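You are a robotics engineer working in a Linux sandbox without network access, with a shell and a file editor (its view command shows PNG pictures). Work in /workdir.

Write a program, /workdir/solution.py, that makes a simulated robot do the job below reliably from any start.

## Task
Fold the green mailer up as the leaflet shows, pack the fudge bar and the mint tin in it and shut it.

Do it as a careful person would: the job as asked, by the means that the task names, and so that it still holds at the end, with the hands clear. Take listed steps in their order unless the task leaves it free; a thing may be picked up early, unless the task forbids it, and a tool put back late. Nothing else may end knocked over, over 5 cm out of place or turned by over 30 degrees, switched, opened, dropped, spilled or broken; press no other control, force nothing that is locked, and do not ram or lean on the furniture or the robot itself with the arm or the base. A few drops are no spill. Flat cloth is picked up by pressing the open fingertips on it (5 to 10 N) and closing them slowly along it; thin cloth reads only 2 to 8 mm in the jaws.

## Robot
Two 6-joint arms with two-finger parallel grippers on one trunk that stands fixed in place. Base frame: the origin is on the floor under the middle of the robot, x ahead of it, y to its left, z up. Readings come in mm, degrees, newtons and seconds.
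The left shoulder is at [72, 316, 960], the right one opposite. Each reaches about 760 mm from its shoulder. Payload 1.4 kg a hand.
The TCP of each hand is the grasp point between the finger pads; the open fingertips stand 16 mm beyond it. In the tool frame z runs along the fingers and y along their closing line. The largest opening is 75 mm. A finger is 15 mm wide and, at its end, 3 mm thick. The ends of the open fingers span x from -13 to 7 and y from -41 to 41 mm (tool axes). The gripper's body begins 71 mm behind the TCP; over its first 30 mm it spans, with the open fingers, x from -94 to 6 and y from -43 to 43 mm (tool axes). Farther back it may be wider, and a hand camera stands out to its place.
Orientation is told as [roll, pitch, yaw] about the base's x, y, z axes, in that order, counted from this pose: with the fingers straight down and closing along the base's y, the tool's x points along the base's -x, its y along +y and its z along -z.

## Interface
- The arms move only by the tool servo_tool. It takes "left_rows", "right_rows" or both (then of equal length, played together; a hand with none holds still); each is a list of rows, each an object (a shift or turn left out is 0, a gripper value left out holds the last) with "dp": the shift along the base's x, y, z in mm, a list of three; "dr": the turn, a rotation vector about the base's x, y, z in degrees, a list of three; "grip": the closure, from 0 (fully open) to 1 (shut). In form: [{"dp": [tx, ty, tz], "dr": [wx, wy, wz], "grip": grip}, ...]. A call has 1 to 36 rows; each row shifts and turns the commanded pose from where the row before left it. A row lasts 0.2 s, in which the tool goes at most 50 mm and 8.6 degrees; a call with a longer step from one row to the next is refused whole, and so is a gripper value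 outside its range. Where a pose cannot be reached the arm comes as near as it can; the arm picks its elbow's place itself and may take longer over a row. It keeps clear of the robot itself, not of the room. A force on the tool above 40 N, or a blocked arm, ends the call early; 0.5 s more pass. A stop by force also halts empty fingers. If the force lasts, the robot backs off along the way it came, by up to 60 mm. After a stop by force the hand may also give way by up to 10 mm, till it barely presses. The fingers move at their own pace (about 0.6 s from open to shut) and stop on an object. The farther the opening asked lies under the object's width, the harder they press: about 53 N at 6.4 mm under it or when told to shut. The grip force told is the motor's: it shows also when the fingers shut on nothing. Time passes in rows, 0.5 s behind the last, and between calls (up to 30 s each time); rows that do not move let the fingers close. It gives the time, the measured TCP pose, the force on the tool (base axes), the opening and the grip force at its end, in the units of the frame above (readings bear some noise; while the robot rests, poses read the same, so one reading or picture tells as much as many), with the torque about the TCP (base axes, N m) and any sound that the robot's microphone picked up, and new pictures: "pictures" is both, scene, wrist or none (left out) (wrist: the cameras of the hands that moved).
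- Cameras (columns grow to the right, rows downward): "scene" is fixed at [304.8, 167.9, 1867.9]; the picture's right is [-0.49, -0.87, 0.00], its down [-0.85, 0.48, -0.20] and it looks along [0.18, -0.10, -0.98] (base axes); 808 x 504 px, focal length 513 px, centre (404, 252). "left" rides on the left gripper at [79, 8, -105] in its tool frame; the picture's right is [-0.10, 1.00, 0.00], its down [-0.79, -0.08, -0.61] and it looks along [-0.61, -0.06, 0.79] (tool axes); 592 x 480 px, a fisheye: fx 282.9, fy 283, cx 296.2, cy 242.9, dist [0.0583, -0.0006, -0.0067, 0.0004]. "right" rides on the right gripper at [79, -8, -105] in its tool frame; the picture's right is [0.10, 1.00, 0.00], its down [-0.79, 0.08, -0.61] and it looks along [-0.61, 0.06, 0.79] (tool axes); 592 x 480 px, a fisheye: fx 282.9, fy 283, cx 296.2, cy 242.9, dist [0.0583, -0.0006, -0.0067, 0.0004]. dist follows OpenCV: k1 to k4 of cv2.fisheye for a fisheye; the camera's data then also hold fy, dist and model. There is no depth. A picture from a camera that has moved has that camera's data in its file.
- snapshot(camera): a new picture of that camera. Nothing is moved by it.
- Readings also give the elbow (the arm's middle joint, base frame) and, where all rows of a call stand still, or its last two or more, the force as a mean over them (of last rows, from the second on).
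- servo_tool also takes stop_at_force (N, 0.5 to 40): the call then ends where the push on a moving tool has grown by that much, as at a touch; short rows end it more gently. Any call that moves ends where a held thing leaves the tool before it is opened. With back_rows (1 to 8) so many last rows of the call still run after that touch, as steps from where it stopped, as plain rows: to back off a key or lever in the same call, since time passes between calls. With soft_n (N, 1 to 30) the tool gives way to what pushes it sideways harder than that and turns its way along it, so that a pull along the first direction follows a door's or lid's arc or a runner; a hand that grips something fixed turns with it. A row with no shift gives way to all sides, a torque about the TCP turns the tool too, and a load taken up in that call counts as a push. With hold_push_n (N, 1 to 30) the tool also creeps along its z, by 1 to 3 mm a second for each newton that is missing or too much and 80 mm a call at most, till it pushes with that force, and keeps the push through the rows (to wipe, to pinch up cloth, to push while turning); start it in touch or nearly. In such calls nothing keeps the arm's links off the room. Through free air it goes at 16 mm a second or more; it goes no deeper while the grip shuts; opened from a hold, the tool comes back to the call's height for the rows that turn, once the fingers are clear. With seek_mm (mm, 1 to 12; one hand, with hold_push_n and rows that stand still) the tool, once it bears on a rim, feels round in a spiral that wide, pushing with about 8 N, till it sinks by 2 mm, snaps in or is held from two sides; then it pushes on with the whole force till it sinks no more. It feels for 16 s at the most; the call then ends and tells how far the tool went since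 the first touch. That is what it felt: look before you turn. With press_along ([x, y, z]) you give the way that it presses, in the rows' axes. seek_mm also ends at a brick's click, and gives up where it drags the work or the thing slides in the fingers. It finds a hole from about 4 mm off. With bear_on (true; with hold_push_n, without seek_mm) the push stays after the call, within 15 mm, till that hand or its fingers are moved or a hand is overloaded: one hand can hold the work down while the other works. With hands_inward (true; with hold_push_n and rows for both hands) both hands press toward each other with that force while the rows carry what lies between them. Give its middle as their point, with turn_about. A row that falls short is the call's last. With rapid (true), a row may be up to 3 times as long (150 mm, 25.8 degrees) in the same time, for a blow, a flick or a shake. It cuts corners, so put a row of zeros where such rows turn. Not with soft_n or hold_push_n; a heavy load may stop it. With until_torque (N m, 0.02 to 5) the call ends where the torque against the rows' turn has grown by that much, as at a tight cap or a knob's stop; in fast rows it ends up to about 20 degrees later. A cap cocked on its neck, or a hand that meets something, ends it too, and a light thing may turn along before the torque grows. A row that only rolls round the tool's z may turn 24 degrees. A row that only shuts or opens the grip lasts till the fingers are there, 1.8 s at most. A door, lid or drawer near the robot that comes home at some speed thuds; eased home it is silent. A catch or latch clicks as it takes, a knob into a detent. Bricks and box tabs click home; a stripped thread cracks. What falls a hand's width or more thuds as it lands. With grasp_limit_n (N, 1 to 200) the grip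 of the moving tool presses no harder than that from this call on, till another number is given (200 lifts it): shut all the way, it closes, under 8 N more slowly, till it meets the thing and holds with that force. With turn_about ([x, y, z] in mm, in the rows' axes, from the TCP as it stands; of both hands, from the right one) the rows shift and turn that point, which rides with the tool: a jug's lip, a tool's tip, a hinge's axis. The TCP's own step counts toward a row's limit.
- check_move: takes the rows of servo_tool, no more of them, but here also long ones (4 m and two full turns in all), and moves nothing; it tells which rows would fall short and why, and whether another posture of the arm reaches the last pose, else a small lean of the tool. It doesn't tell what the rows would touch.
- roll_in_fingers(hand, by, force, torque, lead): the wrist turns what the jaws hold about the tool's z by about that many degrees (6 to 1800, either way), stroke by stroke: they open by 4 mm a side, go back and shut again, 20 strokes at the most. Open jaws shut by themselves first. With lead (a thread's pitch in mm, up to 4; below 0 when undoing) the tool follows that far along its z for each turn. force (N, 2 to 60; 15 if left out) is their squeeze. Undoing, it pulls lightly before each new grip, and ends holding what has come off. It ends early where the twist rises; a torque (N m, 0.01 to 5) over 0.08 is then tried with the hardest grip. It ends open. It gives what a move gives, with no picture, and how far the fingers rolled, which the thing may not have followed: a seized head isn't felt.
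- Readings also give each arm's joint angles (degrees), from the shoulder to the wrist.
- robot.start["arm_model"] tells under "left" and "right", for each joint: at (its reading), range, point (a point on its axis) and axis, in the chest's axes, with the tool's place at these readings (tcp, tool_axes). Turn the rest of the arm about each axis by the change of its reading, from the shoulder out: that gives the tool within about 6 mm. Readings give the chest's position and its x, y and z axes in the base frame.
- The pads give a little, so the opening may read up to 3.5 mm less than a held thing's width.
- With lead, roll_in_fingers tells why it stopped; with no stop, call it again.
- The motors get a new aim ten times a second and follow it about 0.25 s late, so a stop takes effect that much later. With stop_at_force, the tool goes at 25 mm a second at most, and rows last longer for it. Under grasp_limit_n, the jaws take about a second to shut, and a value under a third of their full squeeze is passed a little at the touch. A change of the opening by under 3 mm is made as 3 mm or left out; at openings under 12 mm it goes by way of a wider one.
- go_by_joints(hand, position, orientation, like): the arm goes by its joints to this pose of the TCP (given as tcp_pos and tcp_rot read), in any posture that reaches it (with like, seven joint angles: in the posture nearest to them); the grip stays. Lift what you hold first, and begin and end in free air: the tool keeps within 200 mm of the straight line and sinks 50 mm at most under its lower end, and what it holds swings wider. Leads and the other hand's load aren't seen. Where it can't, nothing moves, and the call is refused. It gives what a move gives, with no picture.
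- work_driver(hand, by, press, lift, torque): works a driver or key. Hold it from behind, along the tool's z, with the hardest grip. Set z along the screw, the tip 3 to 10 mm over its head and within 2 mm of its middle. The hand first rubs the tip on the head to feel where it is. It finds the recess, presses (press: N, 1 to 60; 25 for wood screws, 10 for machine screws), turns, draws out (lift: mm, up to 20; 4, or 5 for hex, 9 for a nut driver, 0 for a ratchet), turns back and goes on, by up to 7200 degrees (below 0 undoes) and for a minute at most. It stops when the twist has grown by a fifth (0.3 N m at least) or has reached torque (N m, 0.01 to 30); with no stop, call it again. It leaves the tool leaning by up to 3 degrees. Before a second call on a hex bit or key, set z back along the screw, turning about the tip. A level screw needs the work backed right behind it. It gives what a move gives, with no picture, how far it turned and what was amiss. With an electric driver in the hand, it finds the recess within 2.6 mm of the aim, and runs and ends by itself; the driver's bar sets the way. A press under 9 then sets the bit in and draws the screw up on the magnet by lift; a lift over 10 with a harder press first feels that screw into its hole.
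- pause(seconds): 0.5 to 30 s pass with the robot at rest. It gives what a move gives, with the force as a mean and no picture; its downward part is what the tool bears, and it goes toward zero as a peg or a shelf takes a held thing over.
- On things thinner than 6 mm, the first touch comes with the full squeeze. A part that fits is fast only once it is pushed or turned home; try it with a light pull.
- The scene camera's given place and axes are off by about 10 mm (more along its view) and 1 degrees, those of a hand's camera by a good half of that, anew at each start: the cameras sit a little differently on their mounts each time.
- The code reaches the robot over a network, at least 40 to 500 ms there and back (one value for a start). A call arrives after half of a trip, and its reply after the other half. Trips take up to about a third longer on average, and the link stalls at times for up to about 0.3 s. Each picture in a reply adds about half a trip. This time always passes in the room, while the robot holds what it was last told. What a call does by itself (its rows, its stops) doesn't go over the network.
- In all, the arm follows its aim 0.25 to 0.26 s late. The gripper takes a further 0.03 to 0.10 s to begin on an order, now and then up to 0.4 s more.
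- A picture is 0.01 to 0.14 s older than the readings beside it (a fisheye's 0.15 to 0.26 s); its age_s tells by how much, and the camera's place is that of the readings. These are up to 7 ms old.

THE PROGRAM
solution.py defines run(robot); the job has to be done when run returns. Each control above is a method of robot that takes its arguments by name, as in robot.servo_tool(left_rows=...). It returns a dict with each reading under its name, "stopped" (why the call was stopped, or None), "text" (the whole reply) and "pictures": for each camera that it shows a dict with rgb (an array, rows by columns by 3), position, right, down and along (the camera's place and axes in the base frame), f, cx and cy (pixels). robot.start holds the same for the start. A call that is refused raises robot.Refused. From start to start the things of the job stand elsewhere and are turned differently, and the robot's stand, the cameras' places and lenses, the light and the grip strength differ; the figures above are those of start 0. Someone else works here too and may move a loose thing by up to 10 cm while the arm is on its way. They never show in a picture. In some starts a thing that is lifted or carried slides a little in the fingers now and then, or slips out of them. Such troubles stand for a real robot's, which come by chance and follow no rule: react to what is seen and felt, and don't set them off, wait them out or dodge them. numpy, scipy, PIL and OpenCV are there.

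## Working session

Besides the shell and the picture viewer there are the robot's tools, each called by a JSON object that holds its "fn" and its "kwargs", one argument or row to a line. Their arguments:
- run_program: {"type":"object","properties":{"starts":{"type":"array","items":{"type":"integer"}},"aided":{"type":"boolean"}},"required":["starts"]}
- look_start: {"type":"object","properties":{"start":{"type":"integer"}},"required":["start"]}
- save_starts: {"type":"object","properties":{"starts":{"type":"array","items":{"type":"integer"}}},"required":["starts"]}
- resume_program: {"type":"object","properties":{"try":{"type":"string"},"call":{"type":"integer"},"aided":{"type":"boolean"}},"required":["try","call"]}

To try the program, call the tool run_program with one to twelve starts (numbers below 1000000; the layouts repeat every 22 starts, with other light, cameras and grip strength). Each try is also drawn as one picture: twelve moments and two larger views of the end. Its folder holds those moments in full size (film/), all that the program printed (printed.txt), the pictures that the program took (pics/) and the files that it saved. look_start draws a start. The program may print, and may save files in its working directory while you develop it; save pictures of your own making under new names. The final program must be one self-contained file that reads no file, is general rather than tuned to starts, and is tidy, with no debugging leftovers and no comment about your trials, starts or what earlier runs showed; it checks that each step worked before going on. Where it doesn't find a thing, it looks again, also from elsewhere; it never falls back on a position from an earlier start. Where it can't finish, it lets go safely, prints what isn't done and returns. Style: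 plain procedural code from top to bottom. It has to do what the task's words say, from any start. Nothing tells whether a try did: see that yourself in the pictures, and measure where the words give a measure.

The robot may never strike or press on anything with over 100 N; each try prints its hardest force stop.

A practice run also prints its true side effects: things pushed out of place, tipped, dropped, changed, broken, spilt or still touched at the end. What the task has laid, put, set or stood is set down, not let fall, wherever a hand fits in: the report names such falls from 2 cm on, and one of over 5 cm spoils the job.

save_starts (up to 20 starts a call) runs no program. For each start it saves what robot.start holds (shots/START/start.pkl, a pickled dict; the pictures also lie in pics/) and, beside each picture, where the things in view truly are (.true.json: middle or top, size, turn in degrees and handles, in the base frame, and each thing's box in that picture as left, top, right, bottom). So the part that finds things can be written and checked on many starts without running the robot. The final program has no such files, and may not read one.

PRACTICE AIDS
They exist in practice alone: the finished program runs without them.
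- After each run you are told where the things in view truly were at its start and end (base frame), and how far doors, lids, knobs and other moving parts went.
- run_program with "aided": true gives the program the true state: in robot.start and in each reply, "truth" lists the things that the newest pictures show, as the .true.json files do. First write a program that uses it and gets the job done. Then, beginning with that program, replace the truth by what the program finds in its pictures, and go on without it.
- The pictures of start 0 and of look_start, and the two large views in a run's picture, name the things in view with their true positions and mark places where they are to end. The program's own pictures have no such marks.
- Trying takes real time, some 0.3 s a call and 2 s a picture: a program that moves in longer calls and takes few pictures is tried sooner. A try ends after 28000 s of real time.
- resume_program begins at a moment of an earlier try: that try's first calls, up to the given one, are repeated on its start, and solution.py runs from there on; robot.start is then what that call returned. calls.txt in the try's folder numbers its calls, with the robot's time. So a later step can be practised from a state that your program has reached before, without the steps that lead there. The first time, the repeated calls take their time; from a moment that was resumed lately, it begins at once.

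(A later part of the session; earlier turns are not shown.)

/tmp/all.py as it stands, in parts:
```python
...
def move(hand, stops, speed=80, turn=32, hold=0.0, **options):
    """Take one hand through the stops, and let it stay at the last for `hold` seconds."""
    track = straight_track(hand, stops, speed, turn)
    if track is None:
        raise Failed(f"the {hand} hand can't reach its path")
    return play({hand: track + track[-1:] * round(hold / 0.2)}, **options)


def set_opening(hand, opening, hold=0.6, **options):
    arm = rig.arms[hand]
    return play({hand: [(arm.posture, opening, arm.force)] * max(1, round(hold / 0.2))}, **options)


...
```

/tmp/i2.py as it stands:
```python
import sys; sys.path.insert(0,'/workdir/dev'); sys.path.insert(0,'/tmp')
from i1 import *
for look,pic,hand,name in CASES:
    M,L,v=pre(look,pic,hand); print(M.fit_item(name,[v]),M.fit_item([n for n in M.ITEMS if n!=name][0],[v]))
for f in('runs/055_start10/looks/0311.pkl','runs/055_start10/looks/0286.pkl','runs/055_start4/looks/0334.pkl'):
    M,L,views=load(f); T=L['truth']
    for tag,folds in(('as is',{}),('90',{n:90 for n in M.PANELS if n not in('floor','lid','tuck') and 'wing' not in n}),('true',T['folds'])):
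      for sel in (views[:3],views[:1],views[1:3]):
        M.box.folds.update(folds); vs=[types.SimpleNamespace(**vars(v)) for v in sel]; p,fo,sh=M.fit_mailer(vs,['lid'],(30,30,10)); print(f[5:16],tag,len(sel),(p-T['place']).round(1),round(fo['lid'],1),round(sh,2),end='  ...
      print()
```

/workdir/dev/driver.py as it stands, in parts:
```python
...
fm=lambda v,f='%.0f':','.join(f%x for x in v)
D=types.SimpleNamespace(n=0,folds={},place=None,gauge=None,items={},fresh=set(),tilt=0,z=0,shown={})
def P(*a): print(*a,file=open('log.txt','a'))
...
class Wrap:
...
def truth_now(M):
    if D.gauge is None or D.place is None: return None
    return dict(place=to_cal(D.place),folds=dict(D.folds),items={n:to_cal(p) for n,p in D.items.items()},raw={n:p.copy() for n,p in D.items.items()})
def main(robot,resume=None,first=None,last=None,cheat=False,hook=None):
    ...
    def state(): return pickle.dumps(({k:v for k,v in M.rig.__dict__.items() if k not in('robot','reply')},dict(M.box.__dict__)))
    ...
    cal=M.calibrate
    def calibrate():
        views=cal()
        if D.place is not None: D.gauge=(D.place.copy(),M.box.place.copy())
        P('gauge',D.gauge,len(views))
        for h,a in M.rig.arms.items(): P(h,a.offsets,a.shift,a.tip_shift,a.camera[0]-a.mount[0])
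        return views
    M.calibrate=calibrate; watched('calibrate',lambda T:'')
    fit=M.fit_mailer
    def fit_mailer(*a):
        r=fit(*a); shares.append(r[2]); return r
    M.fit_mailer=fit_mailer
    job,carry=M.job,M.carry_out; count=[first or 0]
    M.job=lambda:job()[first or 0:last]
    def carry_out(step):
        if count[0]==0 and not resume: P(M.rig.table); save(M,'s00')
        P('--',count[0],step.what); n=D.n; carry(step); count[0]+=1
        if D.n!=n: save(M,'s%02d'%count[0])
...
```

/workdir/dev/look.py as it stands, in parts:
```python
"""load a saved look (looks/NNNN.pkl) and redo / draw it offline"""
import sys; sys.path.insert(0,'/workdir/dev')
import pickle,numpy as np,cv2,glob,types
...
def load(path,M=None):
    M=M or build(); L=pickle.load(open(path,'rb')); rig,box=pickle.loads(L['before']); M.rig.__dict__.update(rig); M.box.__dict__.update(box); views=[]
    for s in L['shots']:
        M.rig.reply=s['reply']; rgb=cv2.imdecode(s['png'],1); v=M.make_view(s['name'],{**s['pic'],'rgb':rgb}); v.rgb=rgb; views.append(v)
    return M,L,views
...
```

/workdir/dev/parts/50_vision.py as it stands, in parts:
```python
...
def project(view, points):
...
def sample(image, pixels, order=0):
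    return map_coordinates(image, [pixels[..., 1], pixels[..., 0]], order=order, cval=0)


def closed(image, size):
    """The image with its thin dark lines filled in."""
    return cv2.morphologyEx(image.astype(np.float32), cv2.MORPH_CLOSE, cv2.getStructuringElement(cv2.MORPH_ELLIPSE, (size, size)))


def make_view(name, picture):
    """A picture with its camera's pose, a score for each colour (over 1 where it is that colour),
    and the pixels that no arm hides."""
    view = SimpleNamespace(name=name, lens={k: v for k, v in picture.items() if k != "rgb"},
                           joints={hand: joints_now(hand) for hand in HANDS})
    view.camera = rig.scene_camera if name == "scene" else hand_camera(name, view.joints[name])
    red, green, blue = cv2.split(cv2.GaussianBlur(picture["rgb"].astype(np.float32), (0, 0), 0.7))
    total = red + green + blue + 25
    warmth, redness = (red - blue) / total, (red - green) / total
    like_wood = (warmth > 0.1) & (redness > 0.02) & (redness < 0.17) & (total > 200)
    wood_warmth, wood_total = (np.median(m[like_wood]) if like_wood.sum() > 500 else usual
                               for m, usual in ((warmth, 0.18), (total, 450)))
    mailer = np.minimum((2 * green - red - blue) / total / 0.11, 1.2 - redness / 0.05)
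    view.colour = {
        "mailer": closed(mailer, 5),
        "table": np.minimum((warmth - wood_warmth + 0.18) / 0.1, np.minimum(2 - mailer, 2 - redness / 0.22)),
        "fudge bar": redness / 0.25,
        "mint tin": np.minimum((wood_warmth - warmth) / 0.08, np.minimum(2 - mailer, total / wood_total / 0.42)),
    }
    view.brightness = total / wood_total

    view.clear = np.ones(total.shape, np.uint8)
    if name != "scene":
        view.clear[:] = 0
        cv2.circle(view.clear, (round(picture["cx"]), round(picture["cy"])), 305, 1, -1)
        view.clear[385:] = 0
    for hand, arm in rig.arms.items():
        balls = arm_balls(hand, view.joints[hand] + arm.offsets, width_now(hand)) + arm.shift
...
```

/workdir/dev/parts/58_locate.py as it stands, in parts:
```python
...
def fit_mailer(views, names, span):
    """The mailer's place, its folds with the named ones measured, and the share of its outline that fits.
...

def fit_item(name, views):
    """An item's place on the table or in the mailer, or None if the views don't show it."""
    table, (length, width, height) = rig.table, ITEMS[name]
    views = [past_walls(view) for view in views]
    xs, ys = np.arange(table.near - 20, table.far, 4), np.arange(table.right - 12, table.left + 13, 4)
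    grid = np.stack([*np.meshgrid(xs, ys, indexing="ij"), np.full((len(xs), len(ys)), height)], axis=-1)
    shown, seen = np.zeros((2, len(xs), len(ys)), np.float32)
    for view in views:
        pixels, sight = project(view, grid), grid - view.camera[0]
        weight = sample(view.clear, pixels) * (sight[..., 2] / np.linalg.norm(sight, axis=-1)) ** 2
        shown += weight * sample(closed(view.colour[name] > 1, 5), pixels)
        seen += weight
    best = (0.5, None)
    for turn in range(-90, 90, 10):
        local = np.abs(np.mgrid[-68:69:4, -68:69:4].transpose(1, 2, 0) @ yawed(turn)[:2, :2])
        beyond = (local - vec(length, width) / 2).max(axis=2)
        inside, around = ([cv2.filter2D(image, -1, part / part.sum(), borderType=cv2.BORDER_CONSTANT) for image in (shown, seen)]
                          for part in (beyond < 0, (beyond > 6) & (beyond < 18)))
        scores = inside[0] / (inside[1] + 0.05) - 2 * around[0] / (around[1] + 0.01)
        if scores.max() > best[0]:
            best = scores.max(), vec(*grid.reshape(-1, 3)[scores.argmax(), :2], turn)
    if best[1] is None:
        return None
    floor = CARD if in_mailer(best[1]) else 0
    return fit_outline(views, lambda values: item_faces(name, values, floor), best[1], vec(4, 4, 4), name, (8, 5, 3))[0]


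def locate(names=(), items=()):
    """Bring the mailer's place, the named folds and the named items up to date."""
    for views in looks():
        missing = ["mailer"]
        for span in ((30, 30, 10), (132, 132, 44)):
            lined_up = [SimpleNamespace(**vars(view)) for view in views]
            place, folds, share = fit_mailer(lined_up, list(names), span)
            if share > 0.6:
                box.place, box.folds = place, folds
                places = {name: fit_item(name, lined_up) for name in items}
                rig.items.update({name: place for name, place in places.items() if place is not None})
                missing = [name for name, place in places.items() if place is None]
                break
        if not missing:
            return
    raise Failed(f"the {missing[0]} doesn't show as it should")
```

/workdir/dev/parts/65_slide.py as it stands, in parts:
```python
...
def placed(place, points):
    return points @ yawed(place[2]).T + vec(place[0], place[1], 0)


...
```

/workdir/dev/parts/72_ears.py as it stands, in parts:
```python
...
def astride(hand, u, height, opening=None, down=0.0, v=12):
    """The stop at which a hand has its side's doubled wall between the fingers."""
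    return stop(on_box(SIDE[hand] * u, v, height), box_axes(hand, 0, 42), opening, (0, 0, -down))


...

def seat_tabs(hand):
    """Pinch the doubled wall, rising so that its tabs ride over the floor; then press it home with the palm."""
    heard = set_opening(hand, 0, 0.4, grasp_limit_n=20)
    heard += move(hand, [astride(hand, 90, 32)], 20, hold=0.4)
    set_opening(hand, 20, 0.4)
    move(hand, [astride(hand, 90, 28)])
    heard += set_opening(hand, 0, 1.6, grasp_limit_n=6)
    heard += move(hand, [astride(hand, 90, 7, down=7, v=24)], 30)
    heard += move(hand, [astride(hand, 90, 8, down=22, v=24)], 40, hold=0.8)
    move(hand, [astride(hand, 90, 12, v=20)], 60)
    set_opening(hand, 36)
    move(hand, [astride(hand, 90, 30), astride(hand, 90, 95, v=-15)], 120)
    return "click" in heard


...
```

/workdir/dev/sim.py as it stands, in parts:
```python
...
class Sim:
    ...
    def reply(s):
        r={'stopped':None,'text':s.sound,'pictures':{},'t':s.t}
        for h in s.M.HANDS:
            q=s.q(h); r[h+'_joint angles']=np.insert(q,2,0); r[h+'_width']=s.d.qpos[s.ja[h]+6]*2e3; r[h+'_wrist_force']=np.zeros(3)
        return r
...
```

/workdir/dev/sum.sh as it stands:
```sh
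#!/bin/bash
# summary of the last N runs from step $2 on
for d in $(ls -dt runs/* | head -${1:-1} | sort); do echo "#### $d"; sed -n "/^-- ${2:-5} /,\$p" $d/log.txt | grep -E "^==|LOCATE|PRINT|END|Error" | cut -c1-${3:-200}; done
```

{"fn": "resume_program", "kwargs": {
  "try": "055_start10",
  "call": 286,
  "aided": true
}}

```text
start 10: the program ran to its end; ended at 613 s after 16 calls; force stops 0; side effects: none; picture: runs/056_start10/film.png
truly, at the start (base frame, mm): green mailer middle [370.0, 43.0, 741.0], turned -87.0 degrees; fudge bar middle [411.0, 405.0, 749.0], turned 73.0 degrees; green mailer inside top [374.0, 44.0, 743.0], turned -87.0 degrees; mint tin middle [389.0, -255.0, 749.0], turned -39.0 degrees; green mailer right front ear middle [290.0, -76.0, 741.0], turned to -0.0 degrees (shut 90.0, open 0.0); green mailer front wall middle [283.0, 39.0, 741.0], turned to 0.0 degrees (shut 90.0, open 0.0); green mailer right outer wall middle [377.0, -81.0, 741.0], turned to -0.0 degrees (shut 90.0, open 0.0); green mailer right wall top middle [379.0, -116.0, 741.0], turned to 0.0 degrees (shut 90.0, open 0.0); green mailer right inner wall middle [381.0, -150.0, 741.0], turned to 0.0 degrees (shut 90.0, open 0.0); green mailer right back ear middle [463.0, -67.0, 741.0], turned to 0.0 degrees (shut 90.0, open 0.0); green mailer left front ear middle [278.0, 154.0, 741.0], turned to -0.0 degrees (shut 90.0, open 0.0); green mailer left inner wall middle [360.0, 237.0, 741.0], turned to 0.0 degrees (shut 90.0, open 0.0); green mailer back wall middle [459.0, 48.0, 741.0], turned to -0.0 degrees (shut 90.0, open 0.0); green mailer left outer wall middle [364.0, 168.0, 741.0], turned to -0.0 degrees (shut 90.0, open 0.0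); green mailer left wall top middle [362.0, 203.0, 741.0], turned to 0.0 degrees (shut 90.0, open 0.0); green mailer right lid wing middle [551.0, -53.0, 741.0], turned to 0.0 degrees (shut 90.0, open 0.0)
truly, at the end (base frame, mm): green mailer middle [408.0, -7.0, 741.0], turned -95.0 degrees; fudge bar middle [411.0, 405.0, 749.0], turned 73.0 degrees; green mailer inside top [412.0, -7.0, 743.0], turned -95.0 degrees; mint tin middle [353.0, -440.0, 749.0], turned -1.0 degrees; green mailer left wall top middle [415.0, 83.0, 804.0], turned to 93.0 degrees (shut 90.0, open 0.0); green mailer left front ear middle [384.0, 86.0, 772.0], turned to 89.5 degrees (shut 90.0, open 0.0); green mailer left outer wall middle [416.0, 87.0, 773.0], turned to 89.6 degrees (shut 90.0, open 0.0); green mailer left inner wall middle [415.0, 79.0, 773.0], turned to 86.4 degrees (shut 90.0, open 0.0); green mailer left back ear middle [447.0, 81.0, 772.0], turned to 89.5 degrees (shut 90.0, open 0.0); green mailer front wall middle [352.0, -2.0, 773.0], turned to 89.9 degrees (shut 90.0, open 0.0); green mailer left lid wing middle [476.0, 94.0, 860.0], turned to 0.0 degrees (shut 90.0, open 0.0); green mailer lid middle [467.0, -11.0, 859.0], turned to -1.4 degrees (shut 90.0, open 0.0); green mailer back wall middle [465.0, -11.0, 773.0], turned to 89.3 degrees (shut 90.0, open 0.0); green mailer tuck flap middle [470.0, -12.0, 942.0], turned to 1.1 degrees (shut 90.0, open 0.0); green mailer right wall top middle [401.0, -97.0, 805.0], turned to 87.3 degrees (shut 90.0, open 0.0); green mailer right front ear middle [370.0, -94.0, 772.0], turned to 89.5 degrees (shut 90.0, open 0.0)
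truly, parts that move: green mailer right front ear turns from 90 (shut) to 0 (open) degrees: -0 at the start, -9.3 to 166.8 on the way, 89.5 at the end; green mailer front wall turns from 90 (shut) to 0 (open) degrees: 0 at the start, 0 to 139.4 on the way, 89.9 at the end; green mailer right outer wall turns from 90 (shut) to 0 (open) degrees: -0 at the start, -0 to 90 on the way, 89.6 at the end; green mailer right wall top turns from 90 (shut) to 0 (open) degrees: 0 at the start, 0 to 88.5 on the way, 87.3 at the end; green mailer right inner wall turns from 90 (shut) to 0 (open) degrees: 0 at the start, 0 to 110.9 on the way, 92 at the end; green mailer right back ear turns from 90 (shut) to 0 (open) degrees: 0 at the start, -34.7 to 151.6 on the way, 89.5 at the end; green mailer left front ear turns from 90 (shut) to 0 (open) degrees: -0 at the start, -9.3 to 160.1 on the way, 89.5 at the end; green mailer left inner wall turns from 90 (shut) to 0 (open) degrees: 0 at the start, 0 to 107.8 on the way, 86.4 at the end
```

```bash
cd /workdir; d=$(ls -d runs/* | tail -1); cut -c1-170 $d/log.txt
```

```text
start F=89.9 B=89.3 lt=79.4 li=99.8 lo=89.6 rt=87.3 ri=92.0 lbe=89.5 lfe=89.5
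287 run:9 l @-89,0,95 e-1,0,0 F-1,-1,0 w0 box402,-7,-92 
288 run:11 l @-85,6,72 e3,6,6 F-0,2,3 w0 box403,-7,-93/z1,t1 
289 run:13 l @-86,7,67 e2,7,1 F-0,-1,10 w0 box403,-7,-93/z1,t0 L=-3 
v0 f10 F=89.9 B=89.3 lt=79.4 li=99.8 lo=89.7 rt=87.3 ri=92.0 lbe=89.5 lfe=89.5
290 run:13 l @-86,6,65 e2,6,-1 F-2,-3,20 w0 box403,-7,-93 
v0 f20 F=89.9 B=89.3 lt=79.6 li=99.6 lo=90.1 rt=87.3 ri=92.0 lbe=89.7 lfe=89.7
291 run:13 l @-88,1,58 e-0,1,-8 F-2,-4,25 w0 li=95 lt=84 
v0 f28 F=89.9 B=89.3 lt=84.1 li=95.2 lo=90.4 rt=87.3 ri=92.0 lbe=90.0 lfe=90.0
292 run:14 l @-89,-1,74 e-1,-1,-6 F1,1,-0 w0 
off F=89.9 B=89.2 lt=85.6 li=93.8 lo=89.6 rt=87.3 ri=92.0 lbe=89.5 lfe=89.5
293 run:11 l @-86,33,73 e2,3,7 F-1,-1,2 w0 box406,-7,-94/z7,t6 
294 run:13 l @-87,29,69 e1,-1,3 F-1,-2,12 w0 box406,-7,-94/z4,t4 L=-6 
v30 f10 F=89.9 B=89.0 lt=85.6 li=93.8 lo=89.6 rt=87.3 ri=92.0 lbe=89.5 lfe=89.5
295 run:13 l @-88,25,64 e0,-5,-2 F-2,-5,22 w0 box407,-7,-94 L=-11 
v30 f20 F=89.9 B=88.2 lt=85.6 li=93.8 lo=90.0 rt=87.3 ri=92.0 lbe=89.6 lfe=89.6
296 run:13 l @-88,21,57 e-0,-9,-9 F-4,-5,28 w0 li=94 lt=86 
v30 f28 F=89.9 B=88.1 lt=85.7 li=93.6 lo=90.2 rt=87.3 ri=92.0 lbe=89.8 lfe=89.8
297 run:14 l @-87,28,74 e1,-2,-6 F0,-0,-2 w0 box407,-7,-94/z5,t5 L=-2 
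off F=89.9 B=88.8 lt=86.5 li=92.9 lo=89.6 rt=87.3 ri=92.0 lbe=89.5 lfe=89.5
298 run:11 l @-87,-27,69 e1,3,3 F-1,-0,1 w0 box408,-7,-95 
299 run:13 l @-87,-28,67 e1,2,1 F1,-1,11 w0 
v-30 f10 F=89.9 B=89.2 lt=86.5 li=92.8 lo=90.4 rt=87.3 ri=92.0 lbe=90.0 lfe=90.0
300 run:13 l @-87,-29,64 e1,1,-2 F-1,-1,22 w0 li=86 lt=94 
v-30 f20 F=89.9 B=89.3 lt=94.1 li=86.3 lo=90.4 rt=87.3 ri=92.0 lbe=90.0 lfe=90.0
301 run:13 l @-90,-33,57 e-2,-3,-9 F-1,-3,27 w0 box408,-7,-95/z1,t0 
v-30 f28 F=89.9 B=89.3 lt=94.1 li=86.3 lo=90.4 rt=87.3 ri=92.0 lbe=90.0 lfe=90.0
302 run:14 l @-89,-31,76 e-1,-1,-4 F-1,1,-1 w0 box408,-7,-95 
off F=89.9 B=89.3 lt=93.0 li=86.4 lo=89.6 rt=87.3 ri=92.0 lbe=89.5 lfe=89.5
```

```bash
cd /workdir; python3 - <<'EOF'
p='dev/parts/72_ears.py'; s=open(p).read()
s=s.replace('''def seat_tabs(hand):''','''def press_home(hand):
    """Press on the doubled wall's top with the palm, ever harder, up to a firm push."""
    heard = ""
    for down in range(8, 37, 4):
        heard += move(hand, [astride(hand, 90, 8, down=down, v=24)], 40, hold=0.2)
        if rig.reply[hand + "_wrist_force"][2] > 29:
            break
    return heard + move(hand, [astride(hand, 90, 10, v=22)], 60)


def seat_tabs(hand):''')
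s=s.replace('''    heard += move(hand, [astride(hand, 90, 7, down=7, v=24)], 30)
    heard += move(hand, [astride(hand, 90, 8, down=22, v=24)], 40, hold=0.8)
    move(hand, [astride(hand, 90, 12, v=20)], 60)
    set_opening(hand, 36)
    move(hand, [astride(hand, 90, 30), astride(hand, 90, 95, v=-15)], 120)
''','''    heard += move(hand, [astride(hand, 90, 8, down=4, v=24)], 30) + press_home(hand)
    set_opening(hand, 26)
    heard += press_home(hand)
    move(hand, [astride(hand, 90, 30, 36), astride(hand, 90, 95, v=-15)], 120)
''')
open(p,'w').write(s)
EOF
python3 - <<'EOF'
import sys; sys.path.insert(0,'/workdir/dev')
from look import *
for f in('runs/055_start10/looks/0311.pkl','runs/055_start4/looks/0334.pkl'):
    M,L,views=load(f)
    src=M._src; a=src.index('def fit_item'); b=src.index('def locate(')
    exec(src[a:b].replace("best = (0.5, None)","best = (-5, None)").replace("    if best[1] is None","    print(name,len(views),best)\n    if best[1] is None"),M.__dict__)
    for sel in(views[:3],views[:1],views[1:2],views[2:3],views[:5],views):
        vs=[types.SimpleNamespace(**vars(v)) for v in sel]; M.box.place,M.box.folds,_=M.fit_mailer(vs,['lid'],(30,30,10)); M.fit_item('fudge bar',vs)
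    v=views[0]; p=M.project(v,M.placed(L['truth']['items']['fudge bar'],np.array([[x,y,21.] for x in range(-36,37,12) for y in range(-18,19,12)]))); print(M.sample(v.colour['fudge bar'],p).round(1).reshape(-1,4).T)
EOF
```

```text
fudge bar 3 (np.float32(0.29893237), array([405.,  24.,   0.]))
fudge bar 1 (np.float32(0.0), array([ 205., -492.,  -90.]))
fudge bar 1 (np.float32(0.8006319), array([413.,  24.,   0.]))
fudge bar 1 (np.float32(0.49447536), array([405.,  32.,   0.]))
fudge bar 5 (np.float32(0.29805994), array([405.,  28.,   0.]))
fudge bar 7 (np.float32(0.55915844), array([409.,  28.,   0.]))
[[0.4 0.5 0.6 0.7 0.7 0.8 0.8]
 [0.4 0.4 0.4 0.6 0.6 0.6 0.8]
 [0.4 0.5 0.3 0.4 0.5 0.7 0.8]
 [0.3 0.4 0.4 0.6 0.6 0.7 0.7]]
fudge bar 3 (np.float32(0.46179244), array([412.,  32.,   0.]))
fudge bar 1 (np.float32(0.39039493), array([444.,  32.,   0.]))
fudge bar 1 (np.float32(0.78563195), array([404.,  32.,   0.]))
fudge bar 1 (np.float32(0.7043433), array([388.,  36.,   0.]))
fudge bar 5 (np.float32(0.46083614), array([412.,  32.,   0.]))
fudge bar 7 (np.float32(0.6483649), array([392.,  32.,   0.]))
[[0.7 0.8 0.9 1.  1.1 1.1 1.1]
 [0.6 0.7 0.8 0.7 0.8 0.8 1.1]
 [0.6 0.7 0.5 0.8 0.9 1.1 1. ]
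 [0.5 0.7 0.5 0.8 0.9 0.9 0.9]]
```

```bash
cd /workdir; python3 - <<'EOF'
import sys; sys.path.insert(0,'/workdir/dev')
from look import *
import json
def feats(rgb):
    r,g,b=cv2.split(cv2.GaussianBlur(rgb.astype(np.float32),(0,0),0.7)); t=r+g+b+25
    w,red=(r-b)/t,(r-g)/t; like=(w>0.1)&(red>0.02)&(red<0.17)&(t>200); return (r+b-2*g)/t,red,like
out=[]
for n in range(20):
    row=[]
    for c in('scene','left'):
        rgb=cv2.imread(f'shots/{n}/pics/000_{c}.png')[...,::-1]; T={t['name']:t for t in json.load(open(f'shots/{n}/pics/000_{c}.true.json'))['things']}
        pk,red,like=feats(rgb)
        if like.sum()<500: continue
        m=np.median(pk[like]); s='%s wood %.2f +%.2f'%(c[0],m,np.percentile(pk[like],97)-m)
        if 'fudge bar' in T and 'box' in T['fudge bar']:
            l,t,r,b=T['fudge bar']['box']; w,h=(r-l)//4,(b-t)//4; q=np.percentile(pk[t+h:b-h,l+w:r-w]-m,[25,75]) if w and h else (0,0); s+=' fudge %.2f %.2f'%tuple(q)
        row.append(s)
    print(n,' | '.join(row))
for f in('runs/055_start10/looks/0311.pkl','runs/055_start4/looks/0334.pkl'):
    M,L,views=load(f); v=views[0]; pk,red,like=feats(v.rgb)
    p=M.project(v,M.placed(L['truth']['items']['fudge bar'],np.array([[x,y,21.] for x in range(-36,37,12) for y in range(-18,19,12)]))); print((M.sample(pk,p)-np.median(pk[like])).round(2).reshape(-1,4).T.tolist())
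EOF
```

```text
0 s wood -0.03 +0.01 fudge 0.19 0.42 | l wood -0.04 +0.01 fudge 0.27 0.45
1 s wood -0.01 +0.01 fudge 0.23 0.47 | l wood -0.02 +0.01 fudge 0.21 0.42
2 s wood -0.01 +0.04 fudge 0.12 0.29 | l wood -0.04 +0.01 fudge 0.19 0.53
3 s wood -0.03 +0.01 | l wood -0.03 +0.01 fudge 0.24 0.51
4 s wood -0.04 +0.01 fudge 0.22 0.46 | l wood -0.04 +0.01 fudge 0.33 0.52
5 s wood -0.05 +0.01 fudge 0.11 0.42 | l wood -0.03 +0.01 fudge 0.22 0.51
6 s wood -0.02 +0.01 fudge 0.04 0.21 | l wood -0.03 +0.01 fudge 0.24 0.45
7 s wood -0.02 +0.01 fudge 0.02 0.02 | l wood -0.03 +0.01 fudge 0.28 0.51
8 s wood -0.01 +0.02 fudge 0.18 0.34 | l wood -0.02 +0.02 fudge 0.28 0.53
9 s wood -0.04 +0.04 fudge 0.30 0.48 | l wood -0.03 +0.01 fudge 0.32 0.50
10 s wood -0.03 +0.01 fudge 0.19 0.45 | l wood -0.04 +0.02 fudge 0.24 0.46
11 s wood -0.03 +0.01 fudge 0.04 0.05 | l wood -0.05 +0.01 fudge 0.23 0.48
12 s wood -0.03 +0.01 fudge 0.21 0.48 | l wood -0.04 +0.01 fudge 0.30 0.51
13 s wood -0.03 +0.01 fudge 0.20 0.45 | l wood -0.05 +0.01 fudge 0.26 0.47
14 s wood -0.03 +0.01 fudge 0.21 0.39 | l wood -0.01 +0.01 fudge 0.30 0.51
15 s wood -0.03 +0.01 fudge 0.13 0.42 | l wood -0.03 +0.01 fudge 0.24 0.51
16 s wood -0.04 +0.01 fudge 0.09 0.35 | l wood -0.04 +0.01 fudge 0.26 0.51
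17 s wood -0.02 +0.01 fudge 0.22 0.43 | l wood -0.03 +0.01 fudge 0.23 0.48
18 s wood -0.03 +0.01 fudge 0.21 0.44 | l wood -0.04 +0.01 fudge 0.30 0.53
19 s wood -0.03 +0.01 fudge 0.22 0.45 | l wood -0.01 +0.01 fudge 0.24 0.49
[[0.10000000149011612, 0.12999999523162842, 0.1599999964237213, 0.18000000715255737, 0.20000000298023224, 0.20000000298023224, 0.20000000298023224], [0.10000000149011612, 0.10999999940395355, 0.10000000149011612, 0.1599999964237213, 0.1599999964237213, 0.17000000178813934, 0.20999999344348907], [0.10000000149011612, 0.11999999731779099, 0.05000000074505806, 0.07999999821186066, 0.10000000149011612, 0.1899999976158142, 0.20000000298023224], [0.09000000357627869, 0.10999999940395355, 0.07999999821186066, 0.1599999964237213, 0.1599999964237213, 0.17000000178813934, 0.17000000178813934]]
[[0.1899999976158142, 0.2199999988079071, 0.25, 0.2800000011920929, 0.28999999165534973, 0.30000001192092896, 0.30000001192092896], [0.18000000715255737, 0.18000000715255737, 0.20999999344348907, 0.1899999976158142, 0.2199999988079071, 0.20000000298023224, 0.28999999165534973], [0.18000000715255737, 0.20999999344348907, 0.10999999940395355, 0.14000000059604645, 0.20999999344348907, 0.28999999165534973, 0.2800000011920929], [0.15000000596046448, 0.1899999976158142, 0.11999999731779099, 0.23000000417232513, 0.2199999988079071, 0.25, 0.23999999463558197]]
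```

```bash
cd /workdir; python3 - <<'EOF'
p='dev/parts/50_vision.py'; s=open(p).read()
a=s.index('    warmth, redness ='); b=s.index('    view.brightness')
s=s[:a]+'''    warmth, redness, pinkness = (red - blue) / total, (red - green) / total, (red + blue - 2 * green) / total
    like_wood = (warmth > 0.1) & (redness > 0.02) & (redness < 0.17) & (total > 200)
    wood_warmth, wood_pinkness, wood_total = (np.median(measure[like_wood]) if like_wood.sum() > 500 else usual
                                              for measure, usual in ((warmth, 0.18), (pinkness, -0.03), (total, 450)))
    mailer, fudge = np.minimum(-pinkness / 0.11, 1.2 - redness / 0.05), (pinkness - wood_pinkness) / 0.09
    neither = 2 - np.maximum(mailer, fudge)
    view.colour = {
        "mailer": closed(mailer, 5),
        "table": np.minimum((warmth - wood_warmth + 0.18) / 0.1, neither),
        "fudge bar": fudge,
        "mint tin": np.minimum((wood_warmth - warmth) / 0.08, np.minimum(neither, total / wood_total / 0.42)),
    }
'''+s[b:]
open(p,'w').write(s)
p='dev/driver.py'; s=open(p).read()
s=s.replace("    fit=M.fit_mailer\n","""    item=M.fit_item
    def fit_item(name,views):
        r=item(name,views)
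        if len(views)==1:
            T=truth_now(M); pickle.dump(dict(fn='fit_item',args=(name,),before=state(),shots=shots[-1:],truth=T),open('looks/%04d.pkl'%D.n,'wb'))
            P(D.n,'PREGRASP',name,None if r is None else fm(r),'was',fm(M.rig.items[name]),'true',T and name in T['items'] and fm(T['items'][name]))
        return r
    M.fit_item=fit_item
    fit=M.fit_mailer
""")
open(p,'w').write(s)
EOF
sed -i 's/\^==|LOCATE|/^==|LOCATE|PREGRASP|/' dev/sum.sh; python3 /tmp/i2.py | head -4; OMP_NUM_THREADS=1 python3 dev/relook.py runs/055_start4/looks/0{045,334}.pkl runs/055_start10/looks/0{045,311}.pkl runs/054_start8/looks/00{45,77}.pkl
cat > solution.py <<'EOF'
import sys; sys.path.insert(0,'/workdir/dev')
import driver
def run(robot):
    driver.main(robot,'055_start10/s13',13)
EOF
```

```text
[ 345.5 -438.5   -0.2] None
[ 381.7 -249.8  -38.6] None
[ 430.  -360.8   31.4] None
[496.6 374.4  73.4] None
055_start4/0045 1s 0.89 err 0,-1,-0  f:4,-2,-2 m:-4,-2,-1 
055_start4/0334 1s 0.96 err 1,-1,-0 L=3/0 f:3,-1,0 m:-3,-2,-1 
055_start10/0045 1s 0.97 err 0,-0,0  f:2,-1,-0 m:0,-2,-0 
055_start10/0311 1s 0.86 err 4,-2,0 L=-1/1 f:2,-1,-0 m:2,-5,0 
054_start8/0045 1s 0.97 err 0,0,-0  f:1,2,-1 m:-3,1,0 
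054_start8/0077 1s 0.97 err 0,0,-0  f:1,3,-1 m:-2,3,-1 
```

{"fn": "resume_program", "kwargs": {
  "try": "055_start10",
  "call": 286,
  "aided": true
}}

```text
start 10: the program ran to its end; ended at 797 s after 111 calls; force stops 0; side effects: none; picture: runs/057_start10/film.png
truly, at the start (base frame, mm): green mailer middle [370.0, 43.0, 741.0], turned -87.0 degrees; fudge bar middle [411.0, 405.0, 749.0], turned 73.0 degrees; green mailer inside top [374.0, 44.0, 743.0], turned -87.0 degrees; mint tin middle [389.0, -255.0, 749.0], turned -39.0 degrees; green mailer right front ear middle [290.0, -76.0, 741.0], turned to -0.0 degrees (shut 90.0, open 0.0); green mailer front wall middle [283.0, 39.0, 741.0], turned to 0.0 degrees (shut 90.0, open 0.0); green mailer right outer wall middle [377.0, -81.0, 741.0], turned to -0.0 degrees (shut 90.0, open 0.0); green mailer right wall top middle [379.0, -116.0, 741.0], turned to 0.0 degrees (shut 90.0, open 0.0); green mailer right inner wall middle [381.0, -150.0, 741.0], turned to 0.0 degrees (shut 90.0, open 0.0); green mailer right back ear middle [463.0, -67.0, 741.0], turned to 0.0 degrees (shut 90.0, open 0.0); green mailer left front ear middle [278.0, 154.0, 741.0], turned to -0.0 degrees (shut 90.0, open 0.0); green mailer left inner wall middle [360.0, 237.0, 741.0], turned to 0.0 degrees (shut 90.0, open 0.0); green mailer back wall middle [459.0, 48.0, 741.0], turned to -0.0 degrees (shut 90.0, open 0.0); green mailer left outer wall middle [364.0, 168.0, 741.0], turned to -0.0 degrees (shut 90.0, open 0.0); green mailer left wall top middle [362.0, 203.0, 741.0], turned to 0.0 degrees (shut 90.0, open 0.0); green mailer right lid wing middle [551.0, -53.0, 741.0], turned to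 0.0 degrees (shut 90.0, open 0.0)
truly, at the end (base frame, mm): green mailer left wall top middle [416.0, 93.0, 805.0], turned to 84.9 degrees (shut 90.0, open 0.0); green mailer right wall top middle [405.0, -87.0, 805.0], turned to 87.2 degrees (shut 90.0, open 0.0); green mailer left outer wall middle [416.0, 96.0, 773.0], turned to 89.6 degrees (shut 90.0, open 0.0); green mailer left inner wall middle [416.0, 89.0, 774.0], turned to 94.5 degrees (shut 90.0, open 0.0); green mailer left lid wing middle [417.0, 85.0, 779.0], turned to 89.1 degrees (shut 90.0, open 0.0); green mailer right outer wall middle [404.0, -91.0, 773.0], turned to 89.6 degrees (shut 90.0, open 0.0); chocolate mousse middle [300.0, -600.0, 769.0], turned -90.0 degrees; green mailer right inner wall middle [405.0, -84.0, 774.0], turned to 92.1 degrees (shut 90.0, open 0.0); green mailer right lid wing middle [406.0, -75.0, 779.0], turned to 100.3 degrees (shut 90.0, open 0.0); green mailer front wall middle [354.0, 6.0, 773.0], turned to 89.2 degrees (shut 90.0, open 0.0); green mailer tuck flap middle [357.0, 6.0, 772.0], turned to 88.4 degrees (shut 90.0, open 0.0); green mailer lid middle [411.0, 3.0, 802.0], turned to 91.2 degrees (shut 90.0, open 0.0); pistachio mousse middle [300.0, -675.0, 769.0], turned -90.0 degrees; green mailer back wall middle [466.0, -1.0, 773.0], turned to 91.2 degrees (shut 90.0, open 0.0)
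truly, parts that move: green mailer right front ear turns from 90 (shut) to 0 (open) degrees: -0 at the start, -0 to -0 on the way, -0 at the end; green mailer front wall turns from 90 (shut) to 0 (open) degrees: 0 at the start, 0 to 89.9 on the way, 89.2 at the end; green mailer right outer wall turns from 90 (shut) to 0 (open) degrees: -0 at the start, -0 to 89.6 on the way, 89.6 at the end; green mailer right wall top turns from 90 (shut) to 0 (open) degrees: 0 at the start, 0 to 87.3 on the way, 87.2 at the end; green mailer right inner wall turns from 90 (shut) to 0 (open) degrees: 0 at the start, 0 to 92.1 on the way, 92.1 at the end; green mailer right back ear turns from 90 (shut) to 0 (open) degrees: 0 at the start, 0 to 0 on the way, 0 at the end; green mailer left front ear turns from 90 (shut) to 0 (open) degrees: -0 at the start, -0 to -0 on the way, -0 at the end; green mailer left inner wall turns from 90 (shut) to 0 (open) degrees: 0 at the start, 0 to 99.8 on the way, 94.5 at the end
The mailer is folded, packed and shut.
```

```bash
cd /workdir; dev/sum.sh 1 13
```

```text
#### runs/057_start10
288 PREGRASP fudge bar 403,412,73 was 401,410,73 true 400,410,73
299 LOCATE n=3 cpu1 398,-2,-91 err 3.7,-2.3,0.3 L=-0/1 fudg 407,31,-2 err 3.7,-0.9,-0.2 mint 352,-440,-0 err 1.9,-4.6,0.2 share 0.87 
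== s14 call 299 t=600
301 PREGRASP mint tin 345,-438,-0 was 352,-440,-0 true 350,-435,-1
312 LOCATE n=3 cpu1 397,-2,-91 err 3.4,-1.5,0.3 L=-1/1 fudg 407,31,-2 err 3.3,-0.5,-0.1 mint 404,-37,-0 err 1.5,-1.4,0.2 share 0.86 
== s15 call 312 t=627
337 LOCATE n=3 cpu1 397,-2,-92 err 5.2,-1.6,-0.1 L=-1/-0 T=1/1 rw=106/100  share 0.88 
== s16 call 337 t=678
362 LOCATE n=3 cpu1 401,-2,-92 err 6.8,-2.0,0.3 L=-1/-0 T=4/1 lw=85/81  share 0.85 
== s17 call 362 t=728
376 LOCATE n=3 cpu1 402,1,-93 err 7.4,-2.4,-0.2 L=-1/-1 T=62/61  share 0.86 
== s18 call 376 t=762
397 LOCATE n=3 cpu1 409,6,-94 err 6.1,-2.4,-0.1 L=92/91 T=86/88  share 0.90 
== s19 call 397 t=796
PRINT The mailer is folded, packed and shut.
END call 397 t=796 rfe=90 F=89 ro=90 rt=87 ri=92 rbe=90 lfe=90 li=94 B=91 lo=90 lt=85 rw=100 lbe=90 lw=89 L=91 T=88
```

View /workdir/runs/057_start10/film.png

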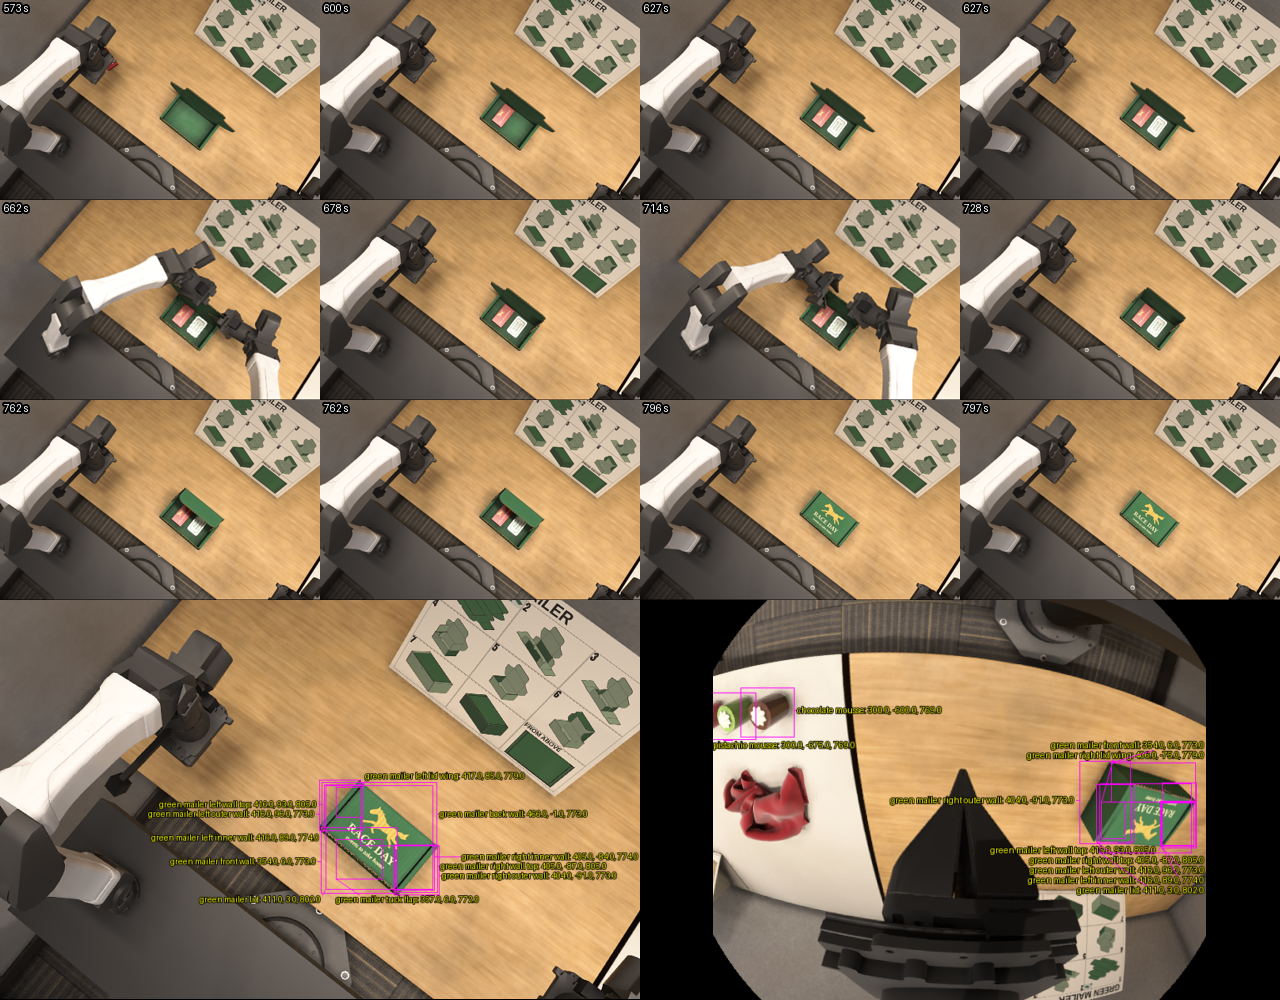

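```bash
cd /workdir; sed -n '/^-- 15/,$p' runs/057_start10/log.txt | grep -vE "withdraw|looks:" | cut -c1-190
```

```text
-- 15 folding the right wing
313 grip_tuck:1508 l @-76,53,252 e-1,1,0 F-1,-1,0 w50 
314 grip_tuck:1509 l @-17,53,199 e1,1,3 F0,5,2 w50 
315 grip_card:967 l @-18,54,194 e0,1,-2 F-1,-2,1 w2 box401,-6,-91/z1,t0 
316 grip_tuck:1511 l @-18,54,193 e0,1,-4 F-3,-6,4 w2 L=-0 
317 fold_wing:1532 r @170,109,128 e3,-2,3 F-1,-2,-0 w62 
318 fold_wing:1533 r @126,107,124 e1,-2,-1 F1,3,2 w62 
319 fold_wing:1534 r @122,78,123 e-4,-2,-2 F1,7,-1 w62 l @-19,54,193 e-1,1,-4 F0,0,7 w2 box400,-6,-92 rw=17 fudg411,26,-3,3,0 mint408,-41,-1,3,0 
320 fold_wing:1534 r @119,67,124 e-3,3,-1 F0,4,-1 w62 l @-17,52,193 e1,-0,-4 F-2,-1,8 w2 box399,-5,-93 B=90 rw=28 fudg410,27,-3,3,0 mint407,-40,-2,3,0 
321 fold_wing:1534 r @108,49,126 e-3,1,1 F1,3,0 w62 l @-18,52,192 e0,-1,-4 F-4,-6,4 w2 rw=58 fudg410,27,-4,3,0 mint406,-40,-2,3,0 
322 fold_wing:1534 r @90,35,126 e-5,-5,1 F2,5,-0 w62 l @-16,52,193 e2,-1,-3 F-3,-2,5 w2 box399,-5,-93/z1,t0 rw=85 
323 fold_wing:1534 r @75,39,129 e-5,-5,5 F2,3,-0 w62 l @-16,51,192 e2,-1,-4 F-3,-4,4 w2 rw=105 
324 fold_wing:1534 r @61,48,128 e-3,-2,7 F2,-4,1 w62 l @-16,52,193 e2,-1,-3 F-1,4,8 w2 rw=126 
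325 fold_wing:1534 r @51,59,127 e-1,0,8 F2,-5,1 w62 l @-16,52,193 e2,-1,-3 F-2,-2,3 w2 rw=148 fudg409,27,-3,3,0 mint406,-41,-2,3,0 
326 fold_wing:1535 r @46,49,123 e2,-3,-1 F0,2,1 w48 l @-17,54,192 e1,1,-4 F-4,-6,4 w2 box399,-5,-92/z1,t0 fudg410,26,-3,3,0 mint407,-41,-2,3,0 
327 fold_wing:1536 r @46,49,123 e2,-3,-1 F0,-1,1 w8 box400,-6,-93/z1,t0 rw=172 
328 fold_wing:1537 r @46,49,123 e2,-3,-1 F-0,1,-0 w72 rw=136 
329 fold_wing:1538 r @151,51,126 e1,-2,2 F-2,-2,-1 w72 box400,-6,-92/z1,t0 rw=100 
330 fold_wing:1540 r @329,-101,191 e-1,-1,1 F0,-2,-0 w21 box400,-6,-92 
331 release_tuck:1515 l @-16,52,195 e2,-1,-1 F1,8,2 w2 box399,-6,-92 mint407,-41,-1,3,0 
332 release_tuck:1516 l @-17,52,194 e1,-1,-2 F-0,2,0 w40 
333 release_tuck:1517 l @-75,53,247 e1,2,-5 F1,-1,-2 w40 
337 LOCATE n=3 cpu1 397,-2,-92 err 5.2,-1.6,-0.1 L=-1/-0 T=1/1 rw=106/100  share 0.88 
== s16 call 337 t=678
-- 16 folding the left wing
338 grip_tuck:1508 r @78,51,252 e2,-1,0 F1,-1,-1 w50 
339 grip_tuck:1509 r @19,53,201 e1,-0,5 F1,2,0 w50 
340 grip_card:967 r @19,53,197 e1,-1,1 F0,-0,1 w2 box400,-6,-92 
341 grip_tuck:1511 r @20,53,196 e2,0,-1 F2,-3,7 w2 box400,-6,-92/z1,t0 
342 fold_wing:1532 l @-167,111,126 e-0,-0,1 F2,-7,-0 w62 box400,-6,-92 
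343 fold_wing:1533 l @-125,109,123 e0,-0,-2 F-2,7,-0 w62 box400,-6,-92/z1,t0 
344 fold_wing:1534 l @-121,79,121 e5,-2,-3 F-2,4,1 w62 r @21,55,195 e3,2,-1 F2,-6,5 w2 box399,-6,-92 lw=15 fudg409,26,-3,3,0 
345 fold_wing:1534 l @-119,67,122 e4,3,-5 F0,-2,-1 w62 r @19,52,195 e1,-1,-1 F2,-1,7 w2 box397,-7,-91 lw=24 fudg407,25,-2,3,0 mint406,-42,0,3,0 
346 fold_wing:1534 l @-107,51,125 e5,2,-3 F-2,5,-1 w62 r @18,52,196 e-0,-2,-0 F1,1,8 w2 lw=57 fudg407,25,-1,3,0 
347 fold_wing:1534 l @-90,39,127 e7,-1,-1 F-3,3,-0 w62 r @18,51,196 e-0,-2,-1 F1,2,6 w2 box397,-7,-91/z1,t0 lw=86 
348 fold_wing:1534 l @-74,39,126 e7,-3,0 F-2,-3,-1 w62 r @18,51,196 e-0,-2,-1 F3,-5,5 w2 lw=108 
349 fold_wing:1534 l @-62,47,129 e4,-1,4 F-2,1,0 w62 r @18,51,196 e-0,-2,-0 F5,-6,5 w2 lw=129 fudg407,25,-2,3,0 
350 fold_wing:1534 l @-52,59,129 e2,2,7 F-1,-4,1 w62 r @18,51,196 e-0,-2,-0 F2,2,5 w2 lw=151 
351 fold_wing:1535 l @-46,49,121 e-2,-3,-4 F-1,-3,1 w35 r @19,53,195 e1,-0,-1 F1,-2,5 w2 box398,-6,-91/z1,t0 lw=159 fudg408,26,-2,3,0 mint406,-42,-1,3,0 
352 fold_wing:1536 l @-44,48,121 e-0,-5,-4 F-1,0,0 w8 box399,-6,-92/z1,t0 lw=172 mint407,-41,-1,3,0 
353 fold_wing:1537 l @-44,49,122 e0,-4,-3 F-0,-1,-1 w72 lw=137 
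354 fold_wing:1538 l @-148,53,125 e2,1,1 F-1,1,-0 w72 box401,-5,-93/z1,t0 lw=81 fudg411,27,-3,3,0 mint408,-40,-2,3,0 
355 fold_wing:1540 l @-327,-113,188 e2,3,-2 F1,-1,-2 w21 box401,-5,-93 
356 release_tuck:1515 r @18,54,197 e-0,1,1 F-0,-1,-0 w2 
357 release_tuck:1516 r @18,55,197 e0,1,1 F0,-1,-0 w40 
358 release_tuck:1517 r @76,49,248 e0,-2,-3 F-1,3,-1 w40 
362 LOCATE n=3 cpu1 401,-2,-92 err 6.8,-2.0,0.3 L=-1/-0 T=4/1 lw=85/81  share 0.85 
== s17 call 362 t=728
-- 17 folding the tuck
363 grip_tuck:1508 r @78,47,253 e3,-2,1 F1,-2,-1 w50 
364 grip_tuck:1509 r @19,52,202 e1,-1,6 F1,1,1 w50 
365 grip_card:967 r @20,52,198 e2,-1,2 F0,0,1 w2 box403,-5,-93/z1,t0 T=4 fudg413,27,-3,3,0 mint410,-41,-2,3,0 
366 grip_tuck:1511 r @19,52,197 e1,-1,0 F0,2,7 w2 
368 crease_tuck:1556 r @19,89,162 e1,-9,-3 F0,-1,4 w2 box408,-4,-93/z21,t22 L=2 T=107 fudg422,28,-4,20,22 mint418,-39,-2,20,22 
369 crease_tuck:1558 r @18,34,183 e0,-1,-1 F-1,1,2 w2 box402,-3,-93/z1,t0 L=-2 T=68 fudg412,29,-3,3,0 mint415,-39,-2,3,0 
370 release_tuck:1515 r @18,34,186 e0,-1,2 F1,-1,1 w2 T=65 fudg412,29,-4,3,0 mint414,-39,-2,3,0 
371 release_tuck:1516 r @19,34,186 e1,-1,1 F-0,-1,-1 w40 box402,-2,-93 T=61 
372 release_tuck:1517 r @74,-14,214 e-2,-0,3 F-5,3,-1 w40 
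376 LOCATE n=3 cpu1 402,1,-93 err 7.4,-2.4,-0.2 L=-1/-1 T=62/61  share 0.86 
== s18 call 376 t=762
-- 18 shutting the lid
377 shut_lid:1574 r @8,62,218 e3,-1,1 F0,-2,-1 w62 
378 shut_lid:1575 r @6,51,190 e1,1,-2 F-0,3,0 w62 L=0 
379 shut_lid:1576 r @9,41,179 e4,2,-8 F-1,7,1 w62 L=6 T=67 
380 shut_lid:1576 r @6,31,174 e3,1,-8 F-1,3,3 w62 T=75 
381 shut_lid:1576 r @7,26,162 e4,1,-9 F-0,-4,1 w62 L=10 T=90 
382 shut_lid:1576 r @7,26,157 e6,3,-3 F2,2,3 w62 T=99 
383 shut_lid:1578 r @7,9,141 e2,-6,-6 F1,-4,5 w46 box403,-2,-93 L=16 T=114 fudg413,29,-4,3,0 mint415,-39,-3,3,0 
384 shut_lid:1579 r @7,9,141 e2,-5,-6 F1,-1,4 w43 box403,-2,-94 T=115 
385 shut_lid:1581 r @5,-3,138 e0,6,10 F1,1,6 w40 box403,-1,-94 li=94 lt=85 lw=83 L=24 fudg414,30,-5,3,0 mint415,-38,-3,3,0 
386 shut_lid:1581 r @2,-22,119 e-3,1,10 F1,0,5 w38 box406,1,-94 lw=88 L=44 fudg416,34,-4,3,0 mint418,-35,-3,3,0 
387 shut_lid:1581 r @2,-30,104 e-3,0,11 F1,-1,4 w37 box407,2,-94 L=56 fudg417,35,-4,3,0 mint419,-34,-3,3,0 
388 shut_lid:1581 r @2,-34,89 e-3,-1,10 F0,-0,2 w36 box408,2,-94 L=66 fudg418,36,-4,3,0 mint420,-34,-3,3,0 
389 shut_lid:1582 r @5,-33,84 e-0,0,5 F-2,0,-2 w62 box410,3,-94 L=62 T=105 fudg420,37,-4,3,0 mint422,-33,-3,3,0 
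390 shut_lid:1583 r @1,-38,87 e1,9,7 F0,0,1 w62 L=65 
391 shut_lid:1584 r @0,-45,64 e0,7,-2 F-0,-1,8 w62 L=91 T=88 
392 shut_lid:1585 r @1,-51,68 e1,1,2 F0,-2,-2 w62 
393 shut_lid:1586 r @2,-54,144 e2,-2,-2 F1,-0,-2 w62 
397 LOCATE n=3 cpu1 409,6,-94 err 6.1,-2.4,-0.1 L=92/91 T=86/88  share 0.90 
== s19 call 397 t=796
PRINT The mailer is folded, packed and shut.
END call 397 t=796 rfe=90 F=89 ro=90 rt=87 ri=92 rbe=90 lfe=90 li=94 B=91 lo=90 lt=85 rw=100 lbe=90 lw=89 L=91 T=88
```

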